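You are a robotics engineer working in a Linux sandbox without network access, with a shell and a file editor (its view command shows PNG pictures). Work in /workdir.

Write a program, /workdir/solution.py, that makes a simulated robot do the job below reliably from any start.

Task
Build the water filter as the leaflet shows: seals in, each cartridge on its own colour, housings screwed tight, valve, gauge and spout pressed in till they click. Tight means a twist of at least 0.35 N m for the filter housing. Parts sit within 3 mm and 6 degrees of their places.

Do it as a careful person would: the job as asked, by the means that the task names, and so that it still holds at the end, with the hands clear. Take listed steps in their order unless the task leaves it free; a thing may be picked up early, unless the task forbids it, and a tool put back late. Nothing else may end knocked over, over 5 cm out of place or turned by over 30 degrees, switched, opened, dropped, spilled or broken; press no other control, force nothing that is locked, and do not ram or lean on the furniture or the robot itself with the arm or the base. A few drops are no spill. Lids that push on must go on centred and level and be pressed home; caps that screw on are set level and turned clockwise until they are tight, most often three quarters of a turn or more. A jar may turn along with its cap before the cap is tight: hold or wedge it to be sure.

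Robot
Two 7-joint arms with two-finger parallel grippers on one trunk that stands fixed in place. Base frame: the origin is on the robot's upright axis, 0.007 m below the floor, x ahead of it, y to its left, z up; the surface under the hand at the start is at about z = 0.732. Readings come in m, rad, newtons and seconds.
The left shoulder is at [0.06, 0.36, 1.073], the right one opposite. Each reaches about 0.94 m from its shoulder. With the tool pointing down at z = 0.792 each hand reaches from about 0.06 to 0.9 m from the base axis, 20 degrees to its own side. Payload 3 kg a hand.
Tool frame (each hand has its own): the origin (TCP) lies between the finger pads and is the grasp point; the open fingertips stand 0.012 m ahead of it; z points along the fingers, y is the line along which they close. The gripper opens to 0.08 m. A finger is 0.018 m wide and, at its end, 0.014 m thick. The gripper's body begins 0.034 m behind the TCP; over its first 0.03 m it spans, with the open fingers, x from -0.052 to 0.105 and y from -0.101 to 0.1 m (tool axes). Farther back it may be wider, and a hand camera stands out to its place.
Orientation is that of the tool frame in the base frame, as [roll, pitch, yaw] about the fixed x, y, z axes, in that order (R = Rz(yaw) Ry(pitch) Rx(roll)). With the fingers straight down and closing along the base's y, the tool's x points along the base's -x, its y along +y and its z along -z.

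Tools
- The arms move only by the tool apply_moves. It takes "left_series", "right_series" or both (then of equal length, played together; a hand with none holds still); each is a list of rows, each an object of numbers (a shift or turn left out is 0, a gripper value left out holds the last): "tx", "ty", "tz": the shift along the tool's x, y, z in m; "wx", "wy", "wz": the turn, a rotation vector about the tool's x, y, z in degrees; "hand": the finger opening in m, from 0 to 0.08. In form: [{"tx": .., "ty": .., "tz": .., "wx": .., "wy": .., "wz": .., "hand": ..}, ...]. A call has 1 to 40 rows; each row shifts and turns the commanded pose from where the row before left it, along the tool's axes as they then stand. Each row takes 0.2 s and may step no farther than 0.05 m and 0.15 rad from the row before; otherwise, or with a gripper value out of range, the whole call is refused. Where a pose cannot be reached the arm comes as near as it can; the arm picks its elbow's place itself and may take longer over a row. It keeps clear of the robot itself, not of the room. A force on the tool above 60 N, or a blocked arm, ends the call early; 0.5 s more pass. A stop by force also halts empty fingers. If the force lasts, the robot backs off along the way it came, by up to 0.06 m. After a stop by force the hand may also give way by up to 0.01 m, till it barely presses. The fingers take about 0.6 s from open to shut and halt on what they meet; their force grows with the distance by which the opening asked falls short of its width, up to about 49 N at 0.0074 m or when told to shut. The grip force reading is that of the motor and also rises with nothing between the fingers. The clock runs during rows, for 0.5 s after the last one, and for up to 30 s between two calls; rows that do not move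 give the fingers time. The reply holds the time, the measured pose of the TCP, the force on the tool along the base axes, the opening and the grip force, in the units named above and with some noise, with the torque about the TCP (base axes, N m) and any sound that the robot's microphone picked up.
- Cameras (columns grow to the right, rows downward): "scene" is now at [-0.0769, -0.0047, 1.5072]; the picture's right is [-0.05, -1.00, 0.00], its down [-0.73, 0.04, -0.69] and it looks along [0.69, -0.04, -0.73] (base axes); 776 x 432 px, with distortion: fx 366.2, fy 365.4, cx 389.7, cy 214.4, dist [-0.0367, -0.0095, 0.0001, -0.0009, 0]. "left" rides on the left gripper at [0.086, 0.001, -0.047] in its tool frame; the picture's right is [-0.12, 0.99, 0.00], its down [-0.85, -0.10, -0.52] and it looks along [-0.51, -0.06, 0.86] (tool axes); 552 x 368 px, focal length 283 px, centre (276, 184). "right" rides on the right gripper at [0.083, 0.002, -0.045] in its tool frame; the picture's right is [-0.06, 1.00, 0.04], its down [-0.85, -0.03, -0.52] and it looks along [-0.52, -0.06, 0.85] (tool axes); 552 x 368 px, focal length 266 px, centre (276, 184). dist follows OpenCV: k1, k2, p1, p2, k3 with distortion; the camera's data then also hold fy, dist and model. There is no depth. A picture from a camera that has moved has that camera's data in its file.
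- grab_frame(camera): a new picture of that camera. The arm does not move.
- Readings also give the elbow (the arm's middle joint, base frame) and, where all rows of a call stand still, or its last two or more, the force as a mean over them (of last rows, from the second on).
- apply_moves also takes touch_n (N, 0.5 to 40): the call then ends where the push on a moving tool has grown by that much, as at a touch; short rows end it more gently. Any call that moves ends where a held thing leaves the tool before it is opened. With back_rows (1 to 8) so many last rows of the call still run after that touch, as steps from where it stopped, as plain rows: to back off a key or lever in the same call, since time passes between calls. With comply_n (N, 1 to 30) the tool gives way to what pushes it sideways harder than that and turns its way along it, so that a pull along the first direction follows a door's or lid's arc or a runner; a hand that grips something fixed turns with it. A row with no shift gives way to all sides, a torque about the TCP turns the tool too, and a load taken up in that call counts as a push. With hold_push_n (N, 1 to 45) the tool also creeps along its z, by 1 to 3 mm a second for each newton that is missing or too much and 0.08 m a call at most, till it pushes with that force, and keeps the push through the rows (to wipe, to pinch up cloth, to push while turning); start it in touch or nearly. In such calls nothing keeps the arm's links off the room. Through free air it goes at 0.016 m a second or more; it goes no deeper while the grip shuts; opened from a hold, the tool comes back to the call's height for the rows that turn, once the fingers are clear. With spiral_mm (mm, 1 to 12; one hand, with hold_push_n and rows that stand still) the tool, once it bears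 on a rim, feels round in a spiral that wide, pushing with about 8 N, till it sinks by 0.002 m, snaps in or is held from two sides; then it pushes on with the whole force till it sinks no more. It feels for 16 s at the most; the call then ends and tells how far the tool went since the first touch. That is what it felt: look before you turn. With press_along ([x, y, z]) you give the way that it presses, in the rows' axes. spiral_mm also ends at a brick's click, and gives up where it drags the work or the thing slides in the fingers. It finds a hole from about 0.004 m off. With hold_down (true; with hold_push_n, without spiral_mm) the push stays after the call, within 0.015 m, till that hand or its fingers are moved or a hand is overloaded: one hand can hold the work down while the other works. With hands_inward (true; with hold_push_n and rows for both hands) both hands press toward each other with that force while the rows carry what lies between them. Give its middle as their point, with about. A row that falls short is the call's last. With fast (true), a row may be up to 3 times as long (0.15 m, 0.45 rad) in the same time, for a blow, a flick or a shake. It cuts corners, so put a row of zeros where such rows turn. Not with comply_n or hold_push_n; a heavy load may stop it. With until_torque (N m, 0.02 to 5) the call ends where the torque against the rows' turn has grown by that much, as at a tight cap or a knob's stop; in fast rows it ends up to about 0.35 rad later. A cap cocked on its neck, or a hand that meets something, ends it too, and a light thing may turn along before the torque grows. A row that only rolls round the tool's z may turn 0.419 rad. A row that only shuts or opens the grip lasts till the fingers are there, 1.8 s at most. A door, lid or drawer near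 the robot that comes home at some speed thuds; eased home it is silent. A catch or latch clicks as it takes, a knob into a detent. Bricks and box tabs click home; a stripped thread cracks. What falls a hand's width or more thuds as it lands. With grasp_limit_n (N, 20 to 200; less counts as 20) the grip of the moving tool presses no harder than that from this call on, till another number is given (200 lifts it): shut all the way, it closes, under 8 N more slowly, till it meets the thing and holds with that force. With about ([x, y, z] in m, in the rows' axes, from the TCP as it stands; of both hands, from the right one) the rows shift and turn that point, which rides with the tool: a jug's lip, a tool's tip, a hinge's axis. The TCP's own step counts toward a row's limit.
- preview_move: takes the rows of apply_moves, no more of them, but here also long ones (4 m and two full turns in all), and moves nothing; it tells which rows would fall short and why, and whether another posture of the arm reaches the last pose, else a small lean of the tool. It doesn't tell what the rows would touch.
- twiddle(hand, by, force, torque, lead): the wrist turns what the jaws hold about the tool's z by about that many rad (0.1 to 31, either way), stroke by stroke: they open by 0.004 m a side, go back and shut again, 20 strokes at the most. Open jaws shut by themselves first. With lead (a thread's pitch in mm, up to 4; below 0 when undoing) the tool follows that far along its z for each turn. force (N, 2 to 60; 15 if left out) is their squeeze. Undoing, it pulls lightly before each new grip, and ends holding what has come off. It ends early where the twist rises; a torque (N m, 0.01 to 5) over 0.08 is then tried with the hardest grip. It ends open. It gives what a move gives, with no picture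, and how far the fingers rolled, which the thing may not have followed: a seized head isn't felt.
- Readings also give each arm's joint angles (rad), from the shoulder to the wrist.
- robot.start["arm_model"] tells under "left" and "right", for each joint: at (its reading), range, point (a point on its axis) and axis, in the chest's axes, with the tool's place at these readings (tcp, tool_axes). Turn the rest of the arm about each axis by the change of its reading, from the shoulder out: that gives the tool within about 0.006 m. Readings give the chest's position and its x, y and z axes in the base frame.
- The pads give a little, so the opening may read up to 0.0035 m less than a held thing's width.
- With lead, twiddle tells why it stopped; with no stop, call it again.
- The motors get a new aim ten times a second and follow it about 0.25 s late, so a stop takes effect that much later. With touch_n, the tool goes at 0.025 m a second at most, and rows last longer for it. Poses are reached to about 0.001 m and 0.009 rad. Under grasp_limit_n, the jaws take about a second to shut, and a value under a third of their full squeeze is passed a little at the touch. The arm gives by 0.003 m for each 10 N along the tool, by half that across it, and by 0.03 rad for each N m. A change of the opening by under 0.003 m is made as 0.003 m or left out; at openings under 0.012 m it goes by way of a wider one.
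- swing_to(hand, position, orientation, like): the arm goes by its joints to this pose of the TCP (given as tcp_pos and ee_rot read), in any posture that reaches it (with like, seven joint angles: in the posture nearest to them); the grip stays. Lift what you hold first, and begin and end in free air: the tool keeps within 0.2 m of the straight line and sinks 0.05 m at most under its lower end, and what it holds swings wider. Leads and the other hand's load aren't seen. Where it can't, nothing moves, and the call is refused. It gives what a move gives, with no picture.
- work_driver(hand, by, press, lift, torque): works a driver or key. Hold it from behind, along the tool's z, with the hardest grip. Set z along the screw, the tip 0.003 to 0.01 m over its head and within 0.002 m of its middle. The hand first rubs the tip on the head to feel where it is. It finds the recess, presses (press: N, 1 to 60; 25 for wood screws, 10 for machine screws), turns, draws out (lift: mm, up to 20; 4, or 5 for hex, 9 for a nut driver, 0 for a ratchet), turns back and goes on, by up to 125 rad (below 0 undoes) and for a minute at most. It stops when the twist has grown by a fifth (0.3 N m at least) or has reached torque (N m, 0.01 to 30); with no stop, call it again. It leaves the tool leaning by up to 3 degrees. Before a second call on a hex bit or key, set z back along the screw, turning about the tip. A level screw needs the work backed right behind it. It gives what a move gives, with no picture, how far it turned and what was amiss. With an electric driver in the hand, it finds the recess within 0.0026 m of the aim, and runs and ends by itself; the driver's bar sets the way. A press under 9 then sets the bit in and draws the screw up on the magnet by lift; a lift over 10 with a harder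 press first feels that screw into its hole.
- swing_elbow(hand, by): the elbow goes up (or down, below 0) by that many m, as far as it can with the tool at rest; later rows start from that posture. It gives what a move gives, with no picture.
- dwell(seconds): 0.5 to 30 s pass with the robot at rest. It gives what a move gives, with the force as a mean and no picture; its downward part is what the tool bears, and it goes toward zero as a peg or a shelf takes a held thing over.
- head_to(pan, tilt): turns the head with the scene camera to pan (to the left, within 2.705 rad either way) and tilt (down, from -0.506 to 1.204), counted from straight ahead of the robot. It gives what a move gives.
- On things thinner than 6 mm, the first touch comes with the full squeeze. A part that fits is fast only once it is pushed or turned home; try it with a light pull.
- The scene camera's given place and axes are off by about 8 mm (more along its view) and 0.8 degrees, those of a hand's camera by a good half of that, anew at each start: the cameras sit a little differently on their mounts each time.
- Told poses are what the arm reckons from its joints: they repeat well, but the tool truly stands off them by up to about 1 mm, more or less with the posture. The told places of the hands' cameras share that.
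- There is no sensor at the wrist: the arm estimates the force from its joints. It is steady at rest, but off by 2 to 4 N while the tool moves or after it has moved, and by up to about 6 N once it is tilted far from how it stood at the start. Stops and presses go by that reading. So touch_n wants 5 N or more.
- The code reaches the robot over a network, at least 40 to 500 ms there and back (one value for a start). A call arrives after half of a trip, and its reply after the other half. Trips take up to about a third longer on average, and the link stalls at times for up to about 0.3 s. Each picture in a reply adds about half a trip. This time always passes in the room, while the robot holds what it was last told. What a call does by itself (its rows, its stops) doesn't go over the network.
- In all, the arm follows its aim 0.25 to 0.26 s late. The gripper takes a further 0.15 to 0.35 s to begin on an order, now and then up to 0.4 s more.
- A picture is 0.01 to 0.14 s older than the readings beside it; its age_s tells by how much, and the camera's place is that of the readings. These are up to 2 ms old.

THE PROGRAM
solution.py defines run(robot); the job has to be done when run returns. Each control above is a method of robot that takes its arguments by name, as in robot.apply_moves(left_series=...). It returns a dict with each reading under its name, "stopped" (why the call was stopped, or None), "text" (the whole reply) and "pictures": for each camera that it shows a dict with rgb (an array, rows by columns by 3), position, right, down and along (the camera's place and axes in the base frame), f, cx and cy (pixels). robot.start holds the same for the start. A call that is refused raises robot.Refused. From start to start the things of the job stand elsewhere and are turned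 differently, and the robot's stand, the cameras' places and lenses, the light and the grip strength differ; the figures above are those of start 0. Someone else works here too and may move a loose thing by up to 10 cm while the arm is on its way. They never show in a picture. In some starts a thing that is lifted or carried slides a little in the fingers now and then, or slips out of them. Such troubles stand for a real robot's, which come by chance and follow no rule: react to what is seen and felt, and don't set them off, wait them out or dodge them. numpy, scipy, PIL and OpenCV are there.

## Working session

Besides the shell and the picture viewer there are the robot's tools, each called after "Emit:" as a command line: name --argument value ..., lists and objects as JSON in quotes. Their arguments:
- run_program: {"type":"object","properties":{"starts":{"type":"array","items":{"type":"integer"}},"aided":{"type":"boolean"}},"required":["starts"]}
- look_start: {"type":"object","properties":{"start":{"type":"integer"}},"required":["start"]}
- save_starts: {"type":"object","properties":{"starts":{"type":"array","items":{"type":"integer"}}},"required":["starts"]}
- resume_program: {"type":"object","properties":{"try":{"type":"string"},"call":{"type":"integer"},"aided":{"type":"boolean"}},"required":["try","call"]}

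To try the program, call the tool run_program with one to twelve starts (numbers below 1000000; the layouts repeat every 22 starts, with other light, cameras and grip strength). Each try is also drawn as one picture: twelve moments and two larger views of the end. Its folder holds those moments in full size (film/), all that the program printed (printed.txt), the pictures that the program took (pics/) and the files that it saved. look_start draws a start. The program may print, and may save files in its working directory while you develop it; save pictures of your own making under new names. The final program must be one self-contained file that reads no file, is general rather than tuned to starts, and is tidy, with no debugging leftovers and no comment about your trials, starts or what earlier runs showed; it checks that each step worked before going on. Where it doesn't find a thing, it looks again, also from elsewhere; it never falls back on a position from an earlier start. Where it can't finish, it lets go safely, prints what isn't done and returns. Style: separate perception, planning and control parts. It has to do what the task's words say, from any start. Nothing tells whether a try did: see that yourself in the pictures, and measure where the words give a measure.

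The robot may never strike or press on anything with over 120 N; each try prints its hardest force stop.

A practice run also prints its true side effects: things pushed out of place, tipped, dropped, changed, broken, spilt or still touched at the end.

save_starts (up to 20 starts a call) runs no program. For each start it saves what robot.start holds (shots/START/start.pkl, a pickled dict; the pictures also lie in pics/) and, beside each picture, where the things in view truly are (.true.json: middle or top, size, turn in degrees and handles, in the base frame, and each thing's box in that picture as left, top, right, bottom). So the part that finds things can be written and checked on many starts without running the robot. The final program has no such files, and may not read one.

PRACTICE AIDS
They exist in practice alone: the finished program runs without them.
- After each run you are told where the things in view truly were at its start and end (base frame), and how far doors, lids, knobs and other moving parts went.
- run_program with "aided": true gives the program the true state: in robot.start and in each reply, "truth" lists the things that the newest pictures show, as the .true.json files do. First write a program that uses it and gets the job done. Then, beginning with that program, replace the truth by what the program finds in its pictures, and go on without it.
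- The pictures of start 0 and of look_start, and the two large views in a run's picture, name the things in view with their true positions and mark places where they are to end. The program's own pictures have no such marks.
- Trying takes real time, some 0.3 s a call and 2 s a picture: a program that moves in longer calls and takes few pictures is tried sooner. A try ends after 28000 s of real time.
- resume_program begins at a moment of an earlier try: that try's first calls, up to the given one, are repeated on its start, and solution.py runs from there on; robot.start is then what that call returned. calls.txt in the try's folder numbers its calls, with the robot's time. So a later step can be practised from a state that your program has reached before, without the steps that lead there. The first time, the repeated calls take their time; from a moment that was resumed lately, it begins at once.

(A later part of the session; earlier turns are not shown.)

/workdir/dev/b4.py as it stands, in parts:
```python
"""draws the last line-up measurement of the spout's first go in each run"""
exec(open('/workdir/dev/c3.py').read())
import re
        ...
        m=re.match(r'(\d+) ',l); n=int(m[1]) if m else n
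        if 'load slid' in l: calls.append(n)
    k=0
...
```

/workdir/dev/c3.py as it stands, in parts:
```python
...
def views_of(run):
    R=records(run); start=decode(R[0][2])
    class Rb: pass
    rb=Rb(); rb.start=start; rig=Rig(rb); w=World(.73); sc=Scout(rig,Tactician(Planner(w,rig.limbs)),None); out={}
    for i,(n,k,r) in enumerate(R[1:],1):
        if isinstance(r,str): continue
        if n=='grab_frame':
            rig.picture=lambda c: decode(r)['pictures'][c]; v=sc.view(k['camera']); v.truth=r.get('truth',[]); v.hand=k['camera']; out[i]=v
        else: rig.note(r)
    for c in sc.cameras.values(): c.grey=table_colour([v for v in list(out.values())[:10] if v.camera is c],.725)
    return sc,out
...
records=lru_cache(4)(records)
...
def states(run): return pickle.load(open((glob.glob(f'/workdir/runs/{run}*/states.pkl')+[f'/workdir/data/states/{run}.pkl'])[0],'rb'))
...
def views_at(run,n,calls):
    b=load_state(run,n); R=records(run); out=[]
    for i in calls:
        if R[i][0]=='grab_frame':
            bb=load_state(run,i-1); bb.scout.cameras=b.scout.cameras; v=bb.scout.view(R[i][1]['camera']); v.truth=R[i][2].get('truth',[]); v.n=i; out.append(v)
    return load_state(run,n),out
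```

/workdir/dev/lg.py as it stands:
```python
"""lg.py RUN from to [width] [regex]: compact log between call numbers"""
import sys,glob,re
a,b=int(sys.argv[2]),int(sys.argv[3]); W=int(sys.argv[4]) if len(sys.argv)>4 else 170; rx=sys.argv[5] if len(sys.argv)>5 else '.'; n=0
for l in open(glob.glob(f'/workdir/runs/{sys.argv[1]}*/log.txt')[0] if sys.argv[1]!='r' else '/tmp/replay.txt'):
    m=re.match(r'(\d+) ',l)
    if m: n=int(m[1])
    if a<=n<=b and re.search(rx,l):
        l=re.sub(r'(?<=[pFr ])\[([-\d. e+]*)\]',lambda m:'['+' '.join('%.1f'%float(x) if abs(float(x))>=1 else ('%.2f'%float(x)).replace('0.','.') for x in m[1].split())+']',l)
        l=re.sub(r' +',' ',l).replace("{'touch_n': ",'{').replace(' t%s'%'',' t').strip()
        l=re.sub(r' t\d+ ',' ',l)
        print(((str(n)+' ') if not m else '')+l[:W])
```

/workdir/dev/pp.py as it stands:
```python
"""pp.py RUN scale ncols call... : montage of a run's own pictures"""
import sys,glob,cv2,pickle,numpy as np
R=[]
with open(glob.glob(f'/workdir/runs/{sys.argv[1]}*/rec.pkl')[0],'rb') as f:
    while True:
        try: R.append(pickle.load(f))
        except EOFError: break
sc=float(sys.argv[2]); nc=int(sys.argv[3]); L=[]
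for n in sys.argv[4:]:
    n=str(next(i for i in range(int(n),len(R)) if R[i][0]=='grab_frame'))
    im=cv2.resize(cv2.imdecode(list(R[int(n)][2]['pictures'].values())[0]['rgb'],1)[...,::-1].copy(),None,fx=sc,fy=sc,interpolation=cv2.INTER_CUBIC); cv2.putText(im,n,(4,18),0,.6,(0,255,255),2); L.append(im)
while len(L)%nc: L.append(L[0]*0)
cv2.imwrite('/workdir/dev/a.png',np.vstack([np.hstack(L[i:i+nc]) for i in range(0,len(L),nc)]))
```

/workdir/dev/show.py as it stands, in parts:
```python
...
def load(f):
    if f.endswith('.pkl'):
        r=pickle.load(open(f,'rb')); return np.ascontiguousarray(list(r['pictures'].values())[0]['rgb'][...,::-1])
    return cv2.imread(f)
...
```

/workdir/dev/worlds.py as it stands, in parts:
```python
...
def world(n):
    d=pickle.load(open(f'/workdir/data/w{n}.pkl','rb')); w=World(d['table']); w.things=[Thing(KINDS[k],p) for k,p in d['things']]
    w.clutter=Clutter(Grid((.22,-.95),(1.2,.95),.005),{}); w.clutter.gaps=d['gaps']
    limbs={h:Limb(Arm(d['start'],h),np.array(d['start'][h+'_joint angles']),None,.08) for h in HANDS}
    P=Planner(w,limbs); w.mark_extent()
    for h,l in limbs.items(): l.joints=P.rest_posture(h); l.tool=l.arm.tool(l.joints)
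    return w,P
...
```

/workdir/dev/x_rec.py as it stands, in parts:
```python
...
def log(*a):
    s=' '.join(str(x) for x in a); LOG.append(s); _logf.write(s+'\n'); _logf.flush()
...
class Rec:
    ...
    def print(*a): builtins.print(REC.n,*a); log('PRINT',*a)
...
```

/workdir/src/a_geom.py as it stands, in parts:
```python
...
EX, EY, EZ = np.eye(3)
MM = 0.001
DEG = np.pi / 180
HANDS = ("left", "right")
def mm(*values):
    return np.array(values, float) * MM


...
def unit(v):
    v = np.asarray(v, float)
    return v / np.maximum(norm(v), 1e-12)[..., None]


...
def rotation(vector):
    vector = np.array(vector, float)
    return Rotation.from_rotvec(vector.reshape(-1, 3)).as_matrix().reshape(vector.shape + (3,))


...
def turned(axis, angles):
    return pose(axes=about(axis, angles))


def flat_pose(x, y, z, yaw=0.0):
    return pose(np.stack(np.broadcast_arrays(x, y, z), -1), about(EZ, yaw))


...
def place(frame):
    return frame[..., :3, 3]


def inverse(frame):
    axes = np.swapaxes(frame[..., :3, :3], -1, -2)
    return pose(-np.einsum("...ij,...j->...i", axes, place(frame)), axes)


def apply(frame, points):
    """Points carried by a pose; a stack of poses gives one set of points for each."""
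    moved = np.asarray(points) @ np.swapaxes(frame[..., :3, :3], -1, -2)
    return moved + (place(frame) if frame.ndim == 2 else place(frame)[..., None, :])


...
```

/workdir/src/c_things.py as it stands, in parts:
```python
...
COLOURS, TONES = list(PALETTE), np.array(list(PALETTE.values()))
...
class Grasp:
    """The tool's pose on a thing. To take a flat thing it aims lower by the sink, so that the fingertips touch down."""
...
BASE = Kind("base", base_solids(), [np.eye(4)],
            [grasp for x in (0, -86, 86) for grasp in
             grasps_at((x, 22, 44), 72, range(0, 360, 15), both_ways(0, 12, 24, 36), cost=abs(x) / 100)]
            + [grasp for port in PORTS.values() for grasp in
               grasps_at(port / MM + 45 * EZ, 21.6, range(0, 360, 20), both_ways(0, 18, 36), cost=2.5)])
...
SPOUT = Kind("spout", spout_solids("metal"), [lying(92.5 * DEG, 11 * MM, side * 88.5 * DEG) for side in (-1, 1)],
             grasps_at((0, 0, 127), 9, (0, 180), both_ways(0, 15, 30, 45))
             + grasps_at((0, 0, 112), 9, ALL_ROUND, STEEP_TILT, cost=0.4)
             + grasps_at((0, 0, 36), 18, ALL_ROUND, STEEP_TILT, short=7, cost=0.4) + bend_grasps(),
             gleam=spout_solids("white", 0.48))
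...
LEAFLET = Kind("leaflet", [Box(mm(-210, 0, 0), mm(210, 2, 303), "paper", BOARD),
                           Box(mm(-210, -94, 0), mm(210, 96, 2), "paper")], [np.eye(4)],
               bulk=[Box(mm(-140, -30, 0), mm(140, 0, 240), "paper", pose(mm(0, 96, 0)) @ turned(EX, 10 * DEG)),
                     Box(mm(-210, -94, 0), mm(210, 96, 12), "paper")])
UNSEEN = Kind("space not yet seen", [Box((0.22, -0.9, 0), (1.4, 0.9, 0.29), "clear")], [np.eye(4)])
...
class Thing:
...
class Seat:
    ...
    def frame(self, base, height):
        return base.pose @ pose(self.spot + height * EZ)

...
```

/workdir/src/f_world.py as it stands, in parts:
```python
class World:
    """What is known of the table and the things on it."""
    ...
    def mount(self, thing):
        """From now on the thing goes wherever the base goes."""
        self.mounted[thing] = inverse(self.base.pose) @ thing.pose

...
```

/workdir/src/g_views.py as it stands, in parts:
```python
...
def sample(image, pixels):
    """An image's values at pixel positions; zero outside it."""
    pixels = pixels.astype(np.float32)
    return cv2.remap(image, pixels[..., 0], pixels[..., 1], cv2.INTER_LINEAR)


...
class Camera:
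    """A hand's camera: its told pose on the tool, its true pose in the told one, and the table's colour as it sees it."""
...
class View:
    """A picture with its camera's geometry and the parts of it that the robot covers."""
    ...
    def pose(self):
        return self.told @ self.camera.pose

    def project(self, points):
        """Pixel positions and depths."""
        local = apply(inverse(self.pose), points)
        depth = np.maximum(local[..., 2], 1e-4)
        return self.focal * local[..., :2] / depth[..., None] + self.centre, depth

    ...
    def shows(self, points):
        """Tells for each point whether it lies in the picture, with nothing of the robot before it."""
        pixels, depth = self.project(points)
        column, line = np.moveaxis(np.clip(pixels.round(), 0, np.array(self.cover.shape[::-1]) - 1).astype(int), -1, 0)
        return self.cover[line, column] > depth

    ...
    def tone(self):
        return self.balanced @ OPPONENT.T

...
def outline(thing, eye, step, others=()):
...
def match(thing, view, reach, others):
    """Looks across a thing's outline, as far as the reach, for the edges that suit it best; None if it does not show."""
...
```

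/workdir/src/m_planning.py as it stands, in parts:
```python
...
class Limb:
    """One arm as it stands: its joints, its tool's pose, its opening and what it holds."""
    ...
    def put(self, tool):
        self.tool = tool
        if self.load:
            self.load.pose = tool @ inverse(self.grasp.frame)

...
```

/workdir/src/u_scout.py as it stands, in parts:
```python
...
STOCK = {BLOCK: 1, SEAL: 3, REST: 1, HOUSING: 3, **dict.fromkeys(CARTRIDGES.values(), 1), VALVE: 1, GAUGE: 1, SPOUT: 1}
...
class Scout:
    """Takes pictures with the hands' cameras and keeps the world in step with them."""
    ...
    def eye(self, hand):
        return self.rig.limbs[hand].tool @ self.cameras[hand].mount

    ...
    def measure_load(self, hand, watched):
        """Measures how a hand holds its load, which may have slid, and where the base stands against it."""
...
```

```bash
cd /workdir/dev; cat > b5.py <<'E'
"""spout in hand: cases with the true grasp; tip errors (spout axes) after measure_load from wrong assumptions"""
exec(open('/workdir/dev/c3.py').read())
import re
_logf=open('/dev/null','w')
RUNS='032_start24 033_start22 033_start25 034_start7 037_start5 038_start6 038_start8 038_start10 038_start31 039_start11 039_start14 039_start20 039_start12 039_start17'.split()
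F='/workdir/data/spout_cases.pkl'
if not os.path.exists(F):
    C=[]
    for run in RUNS:
        R=records(run); S=states(run); n=0; calls=[]
        for l in open(f'/workdir/runs/{run}/log.txt'):
            m=re.match(r'(\d+) ',l); n=int(m[1]) if m else n
            if 'load slid' in l: calls.append(n)
        hold=lambda n:[h for h in HANDS if S[n]['limbs'][h][3] is not None and S[n]['things'][S[n]['limbs'][h][3]][0]=='spout']
        g=next(n for n in sorted(S) if hold(n)); h=hold(g)[0]
        t=next(t for i in range(g,0,-1) if R[i][0]=='grab_frame' for t in R[i][2]['truth'] if 'spout' in t['name'])
        P=flat_pose(*t['centre'],t['yaw']*DEG)@turned(EY,3*DEG)@pose(-mm(27.7,0,78)); G=inverse(P)@S[g]['limbs'][h][1]
        y=np.sign(G[1,1])*EY; G=pose(place(G)*(1,0,1),rotation(np.cross(G[:3,1],y))@G[:3,:3])
        steps=[]
        for n in [n for n in calls if n>g][:2]:
            watched=R[n-1][0]=='grab_frame'; b,V=views_at(run,n,range(n-watched,n+1)); l=b.rig.limbs[h]; w=b.world
            steps.append(dict(n=n,tool=l.tool,opening=l.opening,table=w.table,things=[(t.kind.name,t.pose,t in w.mounted) for t in w.things if t is not l.load],views=[(v.picture,(v.camera.mount,v.camera.pose,v.camera.grey),v.balls) for v in V]))
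        C.append((run,h,G,steps))
    pickle.dump(C,open(F,'wb'))
C=pickle.load(open(F,'rb')); K={k.name:k for k in [BASE,LEAFLET,UNSEEN,*STOCK]}
exec(open('/workdir/src/u_scout.py').read()); exec(os.environ.get('PRE',''))
def scene(h,s,G):
    w=World(s['table']); w.things=[Thing(K[k],p) for k,p,m in s['things']]
    for t,(k,p,m) in zip(w.things,s['things']):
        if m: w.mount(t)
    l=Limb(None,None,None,s['opening'],Thing(SPOUT,None),Grasp(G,.009,.027)); l.put(s['tool']); w.things.append(l.load)
    V=[View(p,Camera(*c),b) for p,c,b in s['views']]; sc=Scout.__new__(Scout); sc.world=w
    class Rg: limbs={h:l}
    sc.rig=Rg; sc.view=lambda c: V[-1] if c==h else V[0]
    return sc,l,V
WRONG=[np.eye(4),pose(mm(5,0,0)),pose(mm(0,0,-5)),turned(EY,4*DEG),turned(EY,-10*DEG),pose(mm(-3,0,-3))@turned(EY,8*DEG)]
if __name__=='x' and not os.environ.get('LIB'):
    E=[]
    for run,h,G,steps in C:
        out=[]
        for W in WRONG:
            g=G@inverse(W)
            for s in steps+steps[-1:]:
                sc,l,V=scene(h,s,g)
                try: sc.measure_load(h,len(V)>1)
                except Failure: pass
                g=l.grasp.frame
            e=place(G@inverse(g))*1e3; E.append(e); out.append('%5.1f %4.1f %4.1f'%tuple(e))
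        print(run.ljust(12),'A' if G[0,0]<0 else 'F',len(V),' |'.join(out),flush=True)
    E=np.abs(np.reshape(E,(len(C),-1,3))); print('x>2.5:',(E[...,0]>2.5).sum(0),'x>6:',(E[...,0]>6).sum(0),'z>3',(E[...,2]>3).sum(0))
E
time OMP_NUM_THREADS=1 python b5.py
```

```text
032_start24  F 2   1.0 -0.0 -0.2 | -4.0 -0.1  0.1 |  1.4 -0.0  4.0 |  1.0 -0.1 -0.4 |  1.0 -0.1 -0.2 | -9.2  0.0  2.7
033_start22  F 2  -0.6 -0.2 -0.6 | -2.4 -0.1 -0.5 | -0.4 -0.1  3.9 | -0.6 -0.1 -0.6 | -0.6 -0.1 -0.6 | -9.7 -0.2  2.9
033_start25  F 2   0.6  0.0 -0.1 | -1.2  0.1 -0.1 |  0.8  0.0 -3.9 |  0.7  0.2  0.2 |  0.7  0.1 -0.1 |  7.1  0.3  3.1
034_start7   F 2  -1.0  1.1  0.3 | -2.7  0.8  3.0 | -0.4  0.9  4.9 | -1.0  1.0  0.4 | -0.9  1.0  0.4 |  0.6  0.9  1.6
037_start5   F 2  -0.1  0.1 -0.3 |  0.1  0.0  0.3 | -1.4  0.0  4.0 |  0.4  0.0 -0.7 |  0.1  0.1 -0.2 | 13.5  0.0  2.5
038_start6   F 2   0.6  0.0 -1.4 | -5.0  0.0 -1.4 |  7.7 -0.0  3.0 |  0.6  0.0 -1.3 |  0.6  0.0 -1.3 |  8.1  0.0  1.7
038_start8   A 2   2.0 -0.1 -1.6 | -0.9 -0.1 -2.0 | -0.6 -0.1  3.2 | -1.8 -0.1 -1.7 |  2.0 -0.1 -1.6 |-10.0 -0.0  2.1
038_start10  A 2   1.4 -0.0 -0.8 |  0.9 -0.0 -1.1 |  1.4 -0.0  4.1 |  0.1  0.0 -0.6 |  1.4 -0.0 -0.8 | -9.5 -0.1  2.6
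038_start31  A 1   2.3 -0.3 -0.9 |  3.2 -0.1 -2.2 | -0.6  0.1  4.0 |  2.2 -0.3 -0.8 |  2.3 -0.3 -0.9 | -4.3  0.1  3.2
039_start11  F 2   0.8 -0.0  1.1 |  2.2 -0.0  1.0 |  0.6 -0.0  6.4 |  0.7  0.1  0.7 |  0.8  0.0  1.1 | 18.1  0.2  5.5
039_start14  F 2  -0.2 -0.1 -0.5 | -3.8 -0.1 -0.5 |  0.2 -0.1  4.7 | -0.3 -0.0 -0.6 | -0.3 -0.2 -0.9 |  1.1 -0.1  3.0
039_start20  A 2   2.4  0.0 -2.8 | -3.6  0.1 -2.7 | -0.2  0.0  2.3 | -6.5  0.1 -2.5 |  2.4  0.0 -2.8 | -8.4  0.1  1.1
039_start12  F 2 -12.1  0.3  0.8 |  3.2  0.2  1.7 |  3.7  0.2  5.4 | 15.6  0.1  1.7 | -0.2  1.0  0.6 | 22.1  0.1  5.3
039_start17  F 2   1.2  1.7 -0.7 |  1.5 -0.4  2.5 | -3.7 -0.2  3.0 |  5.6  1.1 -0.2 |  5.6  0.7 -0.3 |  2.5  0.2  0.2
x>2.5: [ 1  7  3  3  1 12] x>6: [ 1  0  1  2  0 10] z>3 [ 0  1 13  0  0  5]
real	3m41.271s
user	3m40.459s
sys	0m0.852s
```

```bash
cd /workdir/dev; cat > b6.py <<'E'
import os; os.environ['LIB']='1'
exec(open('/workdir/dev/b5.py').read())
OFF=np.array([-3.6,-2.2,-.8,.8,2.2,3.6]); WT=np.array([.3,.3,1,-.6,-.4]); SAT=.12; PRI=.004; N=2500
STAGES=((1,1.6),(.35,1.3),(.14,1),(.05,1))
exec(os.environ.get('SET',''))
def sheen(thing,moves,views,others,width):
    met,count=np.zeros(len(moves)),0
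    for view in views:
        eye=place(view.pose); line=outline(thing,eye,5*MM,others)
        metal=line.sides==COLOURS.index('metal'); keep=(metal[:,0]!=metal[:,1])&view.shows(line.points)
        line,metal=line[keep],metal[keep]
        if len(line.points):
            outward=unit(np.cross(line.tangents,line.points-eye))*np.where(metal[:,1:],1,-1)
            points=apply(moves,np.vstack(line.points[:,None]+OFF[:,None]*width*MM*outward[:,None]))
            light=sample(np.log(view.tone[...,0]+.1),view.project(points)[0]).reshape(len(moves),-1,len(OFF))
            met+=(np.tanh(np.abs(np.diff(light))/SAT)@WT).sum(1); count+=len(line.points)
    return met/(count+40)
def anneal(thing,frame,doubt,views,others):
    random,first,best=np.random.default_rng(0),thing.pose,np.zeros((1,6))
    for scale,width in STAGES:
        ch=np.vstack([best,random.choice(best,N)+random.normal(size=(N,6))*doubt*scale])
        frames=frame@pose(ch[:,:3],rotation(ch[:,3:]))@inverse(frame)@first
        s=sheen(thing,frames@inverse(thing.pose),views,others,width)-PRI*((ch/doubt)**2).sum(1)
        o=np.argsort(-s); best=ch[o[:25]]; thing.pose=frames[o[0]]
    return s[o[0]]
if not os.environ.get('LIB2'):
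  E=[]
  for run,h,G,steps in C:
    out=[]
    for W in WRONG[::int(os.environ.get('SKIP',1))]:
        sc,l,V=scene(h,steps[int(os.environ.get('K',1))],G@inverse(W))
        s0=sheen(l.load,np.eye(4)[None],V,sc.world.things,1)[0]
        s=anneal(l.load,l.tool,np.r_[mm(4,.4,4),.3*DEG,8*DEG,1*DEG],V,sc.world.things)
        e=place(G@inverse(l.tool)@l.load.pose)*1e3; E.append(e); out.append('%5.1f %4.1f %4.1f'%tuple(e)+' %2.0f>%2.0f'%(s0*100,s*100))
    print(run[:3]+run[9:].rjust(3),'A' if G[0,0]<0 else 'F',' |'.join(out),flush=True)
  E=np.abs(np.reshape(E,(len(C),-1,3))); print('x>2.5:',(E[...,0]>2.5).sum(0),'x>6:',(E[...,0]>6).sum(0),'z>3',(E[...,2]>3).sum(0),np.median(E,(0,1)))
E
(SKIP=5 K=0 OMP_NUM_THREADS=1 python b6.py > /tmp/o1.txt 2>&1 &  time SKIP=5 OMP_NUM_THREADS=1 python b6.py; wait; cat /tmp/o1.txt)
```

```text
032 24 F   0.6 -0.4 -0.4 59>70 |  0.8 -0.3 -0.2 22>69
033 22 F  -0.9  0.1  1.1 55>63 |  0.0  0.5  1.3 40>63
033 25 F   1.3 -0.5 -1.2 57>70 |  1.4  0.2 -1.6 25>65
034  7 F  -2.0  0.4  0.5 61>70 | -1.3  0.3 -0.6 34>69
037  5 F  -0.7  0.2 -0.0 58>62 |  0.3  0.3 -0.3 25>61
038  6 F   0.2 -0.4  1.4 53>58 |  0.7  0.4  0.9 28>58
038  8 A  -0.2 -0.2 -0.1 64>66 | -0.5 -0.3 -0.1 38>65
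038 10 A   2.0 -0.1  0.8 64>71 |  2.2 -0.1  0.8 49>70
038 31 A   3.4 -0.4 -0.7 65>69 | -0.1 -0.5  1.4 51>69
039 11 F   0.1  0.8  0.1 64>69 | -0.2  0.0  0.0 27>68
039 14 F  -0.6 -0.5 -0.8 60>67 | -0.5 -0.6 -0.6 28>67
039 20 A   3.0  0.2  0.8 61>77 |  2.5  0.2  0.9 41>76
039 12 F   1.7  0.1  0.4 47>61 |  0.4  0.8  3.7 40>62
039 17 F   2.0  2.0  1.6 26>44 |  4.8  1.9 -0.2 37>44
x>2.5: [2 2] x>6: [0 0] z>3 [0 1] [0.72 0.35 0.72]
032 24 F   1.1 -0.6 -0.3 51>61 |  1.2 -1.0 -0.1 27>60
033 22 F  -0.6  0.2  0.0 63>69 | -0.5  0.2  0.3 29>68
033 25 F   1.4  0.2 -1.5 56>73 |  1.4  0.7 -1.5 18>71
034  7 F  -0.5  1.1 -0.3 56>67 |  0.1  1.2 -0.1 40>67
037  5 F  -0.3 -0.2  1.0 56>60 | -0.4 -0.3  0.9 21>58
038  6 F   0.3  0.3  1.0 58>63 |  0.1  0.1  0.9 28>62
038  8 A  -0.3 -0.6  0.1 62>66 | -0.2 -0.5  0.2 35>65
038 10 A   1.2  0.0 -0.3 66>72 |  1.0  0.2  0.3 39>71
038 31 A   2.3 -0.1 -0.6 62>70 |  2.1 -0.1 -0.4 37>69
039 11 F  -0.7  0.5 -0.5 53>65 | -0.7  0.8 -0.4 33>61
039 14 F   0.1  0.3 -2.1 62>69 |  0.2  0.5 -2.0 23>67
039 20 A   1.2 -0.1  1.0 59>73 |  2.3  0.1  0.3 45>72
039 12 F   4.7  1.0  3.3 39>69 |  5.4  0.6  3.4 44>64
039 17 F   2.1  2.2  2.3 27>47 |  0.9  2.8  2.5 40>47
x>2.5: [1 1] x>6: [0 0] z>3 [1 1] [0.81 0.38 0.51]
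real	0m7.562s
user	0m13.334s
sys	0m1.560s
```

```bash
cd /workdir; python dev/lg.py 039_start17 480 700 240 'PRINT|=====|in_seat|relocate|pick|left the|grip 0'; python dev/pp.py 039_start17 1 2 595 598 601 550
```

```text
495 ===== valve
504 relocate valve moved [.16 -.43 .00] 0.8deg TE [.76 -.09 -1.1] yaw 56.0 tilt 90
504 pick ['right tilt 120 w10 cost 3.1', 'right tilt 120 w10 cost 13.1']
511 r grip 0 p[850.0 -209.6 742.7] F[-2.3 .70 -.90] T[-0.1 -0.35 0.34] w8.3
515 r swing p[703.7 -148.2 822.5] F[-.30 -.90 -1.1] T[ 0.14 -0.06 0.03] w0.0 ['stopped (right hand): the held thing left the tool; the commanded pose is now the measured one'] q[ 0.23 0.73 0.1 1.66 -0.08 0.79 -0.39]
515 PRINT valve: the valve slipped out of the fingers
555 in_seat 0.04 [-112.2 -43.5 28.5] r[3.8 -3.8 -56.6] TE [106.8 -453.1 -41.7] yaw -110.0 tilt 90
561 relocate valve moved [-.29 .10 .00] 0.3deg TE [.21 -1.5 3.9] yaw -110.0 tilt 90
561 ===== valve
567 relocate valve moved [-.28 .24 .00] 0.4deg TE [.50 -1.8 3.9] yaw -110.0 tilt 90
567 pick [None, None]
573 relocate spout moved [.69 -.29 .00] 2.4deg TE [.61 2.0 -1.0] yaw -69.0 tilt 3
573 pick ['right tilt 42 w9 cost 1.9', None]
579 r grip 0 p[895.9 -68.6 844.9] F[-3.9 .50 .10] T[ 0.07 -0.43 0.17] w8.3
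602 relocate valve moved [.41 .82 .00] 1.3deg TE [.07 -.56 3.9] yaw -109.0 tilt 90
602 pick [None, None]
602 PRINT valve: no valve can be taken
639 in_seat 0.03 [-111.5 -41.1 26.5] r[-3.5 -3.9 129.9] TE [115.8 -440.2 -40.1] yaw -109.0 tilt 90
639 ===== valve
646 relocate valve moved [-.30 .19 .00] 0.7deg TE [.11 -.66 3.9] yaw -109.0 tilt 90
646 pick [None, None]
646 PRINT valve: no valve can be taken
684 in_seat 0.08 [-112.7 -44.4 32.2] r[.32 -3.6 -48.3] TE [107.5 -451.3 -45.3] yaw -109.0 tilt 90
691 relocate valve moved [.33 -.23 .00] 0.1deg TE [-.54 -.12 3.9] yaw -109.0 tilt 90
691 ===== valve
697 relocate valve moved [-1.2 .61 .00] 0.1deg TE [.62 -.73 3.9] yaw -109.0 tilt 90
697 pick [None, None]
697 PRINT valve: no valve can be taken
```

View /workdir/dev/a.png

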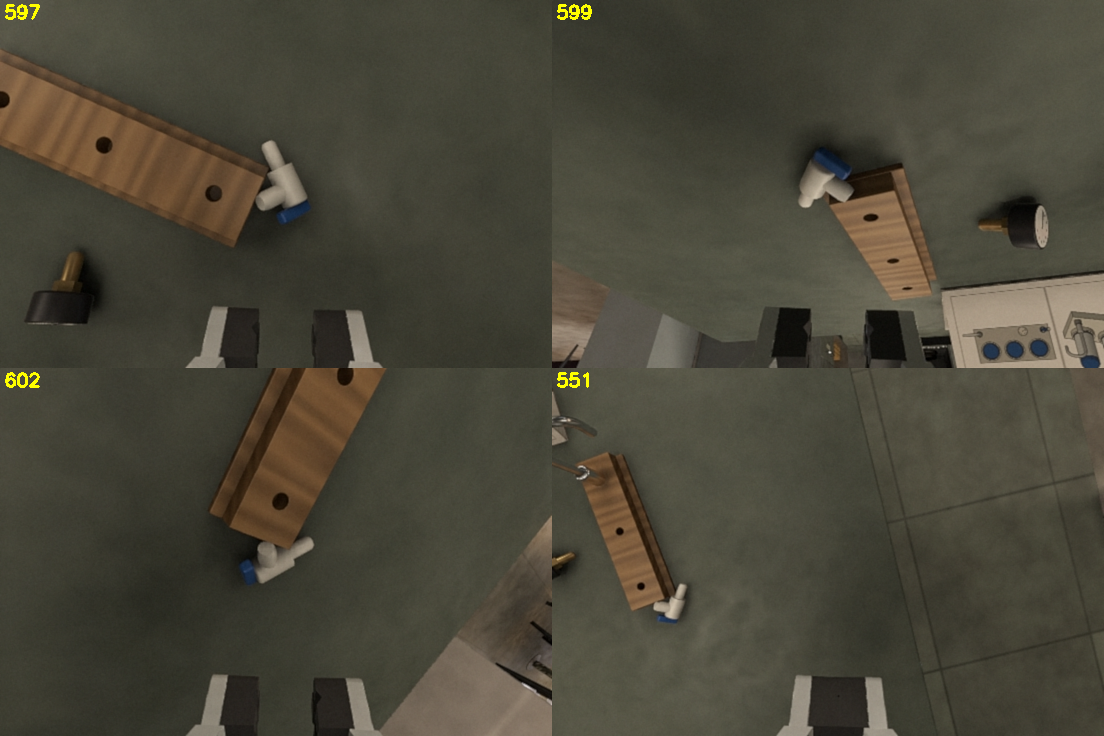

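```bash
cd /workdir && wc -l src/*.py && cat src/a_geom.py && cat src/f_world.py
```

```text
   323 src/a_geom.py
   127 src/b_models.py
   282 src/c_things.py
    78 src/f_world.py
   352 src/g_views.py
   228 src/h_search.py
   240 src/m_planning.py
   208 src/n_moves.py
   154 src/t_rig.py
   331 src/u_scout.py
   366 src/v_skills.py
  2689 total
"""Builds the water filter: seals, cartridges, housings, then valve, gauge and spout.

The file has five parts: geometry, models, perception, planning and control.
Lengths are in metres and angles in radians. A pose is a 4 x 4 matrix; most helpers also take stacks of them.
"""
import heapq
import itertools
from dataclasses import dataclass, field, replace
from functools import cache, cached_property, partial

import cv2
import numpy as np
from scipy import ndimage
from scipy.spatial import Delaunay
from scipy.spatial.transform import Rotation

# ======================================================================================
# Geometry
# ======================================================================================

EX, EY, EZ = np.eye(3)
MM = 0.001
DEG = np.pi / 180
HANDS = ("left", "right")


def mm(*values):
    return np.array(values, float) * MM


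def norm(v):
    return np.sqrt(np.einsum("...i,...i", v, v))


def unit(v):
    v = np.asarray(v, float)
    return v / np.maximum(norm(v), 1e-12)[..., None]


def wrap(angle):
    return (angle + np.pi) % (2 * np.pi) - np.pi


def circle(count):
    return np.arange(count) * 2 * np.pi / count


def other(hand):
    return HANDS[1 - HANDS.index(hand)]


def rotation(vector):
    vector = np.array(vector, float)
    return Rotation.from_rotvec(vector.reshape(-1, 3)).as_matrix().reshape(vector.shape + (3,))


def rotvec(matrix):
    return Rotation.from_matrix(np.array(matrix)).as_rotvec()


def about(axis, angles):
    """Rotation matrices about one unit axis."""
    cross = np.cross(np.eye(3), axis)
    angles = np.asarray(angles, float)[..., None, None]
    return np.eye(3) + np.sin(angles) * cross + (1 - np.cos(angles)) * (cross @ cross)


def pose(position=(0, 0, 0), axes=np.eye(3)):
    position = np.asarray(position, float)
    result = np.zeros(np.broadcast_shapes(position.shape[:-1], axes.shape[:-2]) + (4, 4))
    result[..., :3, :3], result[..., :3, 3], result[..., 3, 3] = axes, position, 1
    return result


def pose_from_axes(position, axes):
    """A pose from a position and three roughly orthogonal unit axes."""
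    return pose(position, Rotation.from_matrix(np.transpose(axes)).as_matrix())


def turned(axis, angles):
    return pose(axes=about(axis, angles))


def flat_pose(x, y, z, yaw=0.0):
    return pose(np.stack(np.broadcast_arrays(x, y, z), -1), about(EZ, yaw))


def shifted(frame, offset):
    return pose(offset) @ frame


def raised(frame, height):
    return shifted(frame, height * EZ)


def backed(tool, distance):
    """The tool's pose drawn back along its fingers."""
    return tool @ pose(-distance * EZ)


def place(frame):
    return frame[..., :3, 3]


def inverse(frame):
    axes = np.swapaxes(frame[..., :3, :3], -1, -2)
    return pose(-np.einsum("...ij,...j->...i", axes, place(frame)), axes)


def apply(frame, points):
    """Points carried by a pose; a stack of poses gives one set of points for each."""
    moved = np.asarray(points) @ np.swapaxes(frame[..., :3, :3], -1, -2)
    return moved + (place(frame) if frame.ndim == 2 else place(frame)[..., None, :])


def axes_along(z):
    """Right-handed axes with the given z."""
    z = unit(z)
    x = unit(np.cross(np.where(np.abs(z[..., 1:2]) < 0.9, EY, EX), z))
    return np.stack([x, np.cross(z, x), z], -1)


def heading(angle):
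    return np.stack([np.cos(angle), np.sin(angle), np.zeros_like(angle)], -1)


def bearing(vector):
    return np.arctan2(vector[..., 1], vector[..., 0])


def angle_between(a, b):
    return np.arccos(np.clip(np.einsum("...i,...i", unit(a), unit(b)), -1, 1))


def angle_about(axis, u, v):
    """The turn about the axis that brings u over v."""
    return np.arctan2(np.cross(u, v) @ axis, np.einsum("...i,...i", u, v) - (u @ axis) * (v @ axis))


def blend(a, b, share):
    """The poses that lie the given shares of the way from a to b."""
    share = np.asarray(share, float)[..., None]
    axes = rotation(share * rotvec(b[:3, :3] @ a[:3, :3].T)) @ a[:3, :3]
    return pose(place(a) + share * (place(b) - place(a)), axes)


def gap(a, b):
    """Distance and angle between two poses."""
    return norm(place(a) - place(b)), norm(rotvec(np.swapaxes(a[..., :3, :3], -1, -2) @ b[..., :3, :3]))


def slab(origin, direction, half):
    """Ray parameters at which rays enter and leave the space between -half and half."""
    direction = np.where(np.abs(direction) < 1e-12, 1e-12, direction)
    a, b = (-half - origin) / direction, (half - origin) / direction
    return np.minimum(a, b), np.maximum(a, b)


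def pipe(origin, direction, radius):
    """Ray parameters at which rays enter and leave an endless cylinder round z."""
    a = np.maximum((direction[..., :2] ** 2).sum(-1), 1e-12)
    b = (origin[..., :2] * direction[..., :2]).sum(-1)
    root = b * b - a * ((origin[..., :2] ** 2).sum(-1) - radius ** 2)
    span = np.sqrt(np.maximum(root, 0))
    return np.where(root > 0, (-b - span) / a, np.inf), np.where(root > 0, (-b + span) / a, -np.inf)


def spread(half, spacing):
    """Evenly spaced values from -half to half."""
    return np.linspace(-half, half, int(np.ceil(2 * half / spacing - 1e-9)) + 1)


def centres(half, step):
    """Middles of the equal pieces, about a step long, into which -half .. half is cut."""
    count = max(1, int(2 * half / step))
    return ((np.arange(count) + 0.5) / count * 2 - 1) * half


class Solid:
    """A simple body with its own frame and a colour's name. Balls are rows of x, y, z and radius."""

    def __init__(self, frame, colour):
        self.frame, self.local, self.colour = frame, inverse(frame), colour

    def first_hit(self, origin, direction):
        """Ray parameter of the first hit, or infinity."""
        return self.hit(apply(self.local, origin), direction @ self.local[:3, :3].T)

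    def distance(self, points):
        return self.local_distance(apply(self.local, points))

    def lowest(self, frame):
        up, height = (frame @ self.frame)[2, :3], (frame @ self.frame)[2, 3]
        return height - self.extent(up)

    def contour(self, eye, step):
        """Points and tangents of the edges and outlines that may show from the eye."""
        points, tangents = self.local_contour(apply(self.local, eye), step)
        return apply(self.frame, points), tangents @ self.frame[:3, :3].T

    def balls(self):
        """Balls that roughly fill the body."""
        points, radius = self.local_balls()
        return np.column_stack([apply(self.frame, points), np.full(len(points), radius)])


class Cylinder(Solid):
    def __init__(self, start, end, radius, colour, bore=0.0, rims=(-1, 1)):
        start, end = np.asarray(start, float), np.asarray(end, float)
        super().__init__(pose((start + end) / 2, axes_along(end - start)), colour)
        self.half, self.radius, self.bore, self.rims = norm(end - start) / 2, radius, bore, rims

    def hit(self, origin, direction):
        near, far = pipe(origin, direction, self.radius)
        low, high = slab(origin[..., 2], direction[..., 2], self.half)
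        near, far = np.maximum(np.maximum(near, low), 0), np.minimum(far, high)
        if self.bore:
            enter, leave = pipe(origin, direction, self.bore)
            near = np.where((enter <= near) & (near < leave), leave, near)
        return np.where(near < far, near, np.inf)

    def extent(self, direction):
        return self.half * abs(direction[2]) + self.radius * norm(direction[:2])

    def local_distance(self, points):
        out = np.hypot(points[..., 0], points[..., 1])
        radial = np.maximum(out - self.radius, self.bore - out) if self.bore else out - self.radius
        axial = np.abs(points[..., 2]) - self.half
        return np.hypot(np.maximum(radial, 0), np.maximum(axial, 0)) + np.minimum(np.maximum(radial, axial), 0)

    def local_contour(self, eye, step):
        points, tangents = [np.zeros((0, 3))], [np.zeros((0, 3))]
        for radius, side in itertools.product(filter(None, (self.radius, self.bore)), self.rims):
            angles = circle(max(8, int(2 * np.pi * radius / step)))
            points.append(radius * heading(angles) + side * self.half * EZ)
            tangents.append(heading(angles + np.pi / 2))
        out = np.hypot(eye[0], eye[1])
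        for side in (-1, 1) if out > self.radius else ():
            edge = self.radius * heading(bearing(eye) + side * np.arccos(self.radius / out))
            points.append(edge + centres(self.half, step)[:, None] * EZ)
            tangents.append(np.tile(EZ, (len(points[-1]), 1)))
        return np.vstack(points), np.vstack(tangents)

    def local_balls(self):
        radius = min(self.radius, max(self.half, 4 * MM))
        ring = (self.radius - radius) * heading(circle(8 if self.radius > radius else 1))
        heights = spread(max(self.half - 0.6 * radius, 0), max(radius, 10 * MM))
        return (ring + heights[:, None, None] * EZ).reshape(-1, 3), radius


class Box(Solid):
    def __init__(self, low, high, colour, frame=np.eye(4)):
        low, high = np.asarray(low, float), np.asarray(high, float)
        super().__init__(frame @ pose((low + high) / 2), colour)
        self.half = np.abs(high - low) / 2

    def hit(self, origin, direction):
        near, far = slab(origin, direction, self.half)
        near, far = np.maximum(near.max(-1), 0), far.min(-1)
        return np.where(near < far, near, np.inf)

    def extent(self, direction):
        return self.half @ np.abs(direction)

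    def local_distance(self, points):
        out = np.abs(points) - self.half
        return norm(np.maximum(out, 0)) + np.minimum(out.max(-1), 0)

    def local_contour(self, eye, step):
        points, tangents = [], []
        for axis, a, b in itertools.product(range(3), (-1, 1), (-1, 1)):
            along, first, second = np.roll(np.eye(3), -axis, axis=0)
            points.append((a * first + b * second) * self.half + centres(self.half[axis], step)[:, None] * along)
            tangents.append(np.tile(along, (len(points[-1]), 1)))
        return np.vstack(points), np.vstack(tangents)

    def local_balls(self):
        radius = self.half.min()
        lines = [spread(half - radius, max(2 * radius, 10 * MM, half / 5)) for half in self.half]
        return np.array(list(itertools.product(*lines))), radius


class RoundedBox(Box):
    FACETS = np.vstack([np.roll(heading(circle(12)[1:6]), axis, axis=1) for axis in range(3)])

    def __init__(self, low, high, radius, colour):
        super().__init__(low, high, colour)
        self.radius, self.core = radius, self.half - radius

    def hit(self, origin, direction):
        near, far = slab(origin @ self.FACETS.T, direction @ self.FACETS.T, np.abs(self.FACETS) @ self.core + self.radius)
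        near, far = np.maximum(near.max(-1), 0), far.min(-1)
        return np.where(near < far, near, np.inf)

    def local_contour(self, eye, step):
        points, tangents = Box(-self.core, self.core, self.colour).local_contour(eye, step)
        outward, normals = np.sign(points) * (1 - tangents), unit(np.cross(tangents, points - eye))
        normals *= np.sign((normals * outward).sum(1, keepdims=True))
        grazed = (normals * outward).min(1) >= 0
        return (points + self.radius * normals)[grazed], tangents[grazed]


def carried(frame, balls):
    """Balls carried by a pose or a stack of poses."""
    points = apply(frame, balls[..., :3])
    return np.concatenate([points, np.broadcast_to(balls[..., 3:], points.shape[:-1] + (1,))], -1)


def ball_gap(a, b):
    """Least gap between two sets of balls; either may be a stack of sets."""
    square = (a[..., :3] ** 2).sum(-1)[..., None] + (b[..., :3] ** 2).sum(-1)[..., None, :]
    square -= 2 * a[..., :3] @ np.swapaxes(b[..., :3], -1, -2)
    return (np.sqrt(np.maximum(square, 0)) - a[..., 3:] - b[..., None, :, 3]).min((-1, -2))


def hidden_by_balls(eye, points, balls):
    """Tells for each point whether a ball lies between it and the eye (one eye, or one for each point)."""
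    ray = points - eye
    length = norm(ray)[..., None]
    to_ball = balls[:, :3] - np.asarray(eye)[..., None, :]
    along = np.clip((to_ball @ ray[..., None])[..., 0] / length, 0, length)
    return ((to_ball ** 2).sum(-1) - 2 * along * (to_ball @ ray[..., None])[..., 0] / length + along ** 2
            < balls[:, 3] ** 2).any(-1)


class World:
    """What is known of the table and the things on it."""

    def __init__(self, table):
        self.table, self.things, self.clutter, self.extent = table, [], None, None
        self.mounted = {}

    def all_of(self, *kinds):
        return [thing for thing in self.things if thing.kind in kinds]

    def loose(self, kind):
        return [thing for thing in self.all_of(kind) if thing not in self.mounted]

    def forget(self, thing):
        self.things = [known for known in self.things if known is not thing]

    @property
    def base(self):
        return self.all_of(BASE)[0]

    def set_table(self, height):
        """Corrects the table's height, and with it that of all things."""
        for thing in self.things:
            thing.pose = raised(thing.pose, height - self.table)
        self.table = height

    def mount(self, thing):
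        """From now on the thing goes wherever the base goes."""
        self.mounted[thing] = inverse(self.base.pose) @ thing.pose

    def move_base(self, frame):
        self.base.pose = frame
        self.follow_base()

    def follow_base(self):
        for thing, frame in self.mounted.items():
            thing.pose = self.base.pose @ frame

    def mark_extent(self):
        """Notes the area between the things as a part of the table that is surely there."""
        self.extent = Delaunay(np.vstack([apply(thing.pose, thing.kind.corners)[:, :2] for thing in self.things]))

    def on_table(self, points):
        """Tells for each point whether it lies well within the known part of the table."""
        return (self.extent.find_simplex((points[..., None, :] + 0.04 * heading(circle(8)))[..., :2]) >= 0).all(-1)

    def ground_distance(self, points, table=True):
        """Distance from the low things that have no model, and from the table."""
        height = points[..., 2] - self.table
        distance = height if table else np.full(height.shape, np.inf)
        return distance if self.clutter is None else np.minimum(distance, self.clutter.distance(points, height))

    def visible(self, points, eyes, balls, slack):
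        """Tells for each point whether nothing known hides it from its eye; slack is the depth to which it may lie in a body."""
        depth, _ = cast(self.things, eyes, points - eyes)
        return (depth > 1 - slack / norm(points - eyes)) & ~hidden_by_balls(eyes, points, balls)


def cast(things, eyes, rays, through=None):
    """For each ray the parameter at which it meets the first solid, and the number of that solid's colour.

    The rays pass through the clear parts of one thing only.
    """
    eyes, along = np.broadcast_to(eyes, rays.shape), unit(rays)
    depth, colour = np.full(len(rays), np.inf), np.zeros(len(rays), int)
    for thing in things:
        offset = thing.middle - eyes
        near = np.nonzero((offset * offset).sum(1) - (offset * along).sum(1) ** 2 < thing.kind.reach ** 2)[0]
        local = inverse(thing.pose)
        origin, ray = apply(local, eyes[near]), rays[near] @ local[:3, :3].T
        for solid in thing.looks if len(near) else ():
            if solid.colour != "clear" or thing is not through:
                hit = solid.first_hit(origin, ray)
                first = hit < depth[near]
                depth[near[first]], colour[near[first]] = hit[first], COLOURS.index(solid.colour)
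    return depth, colour
```

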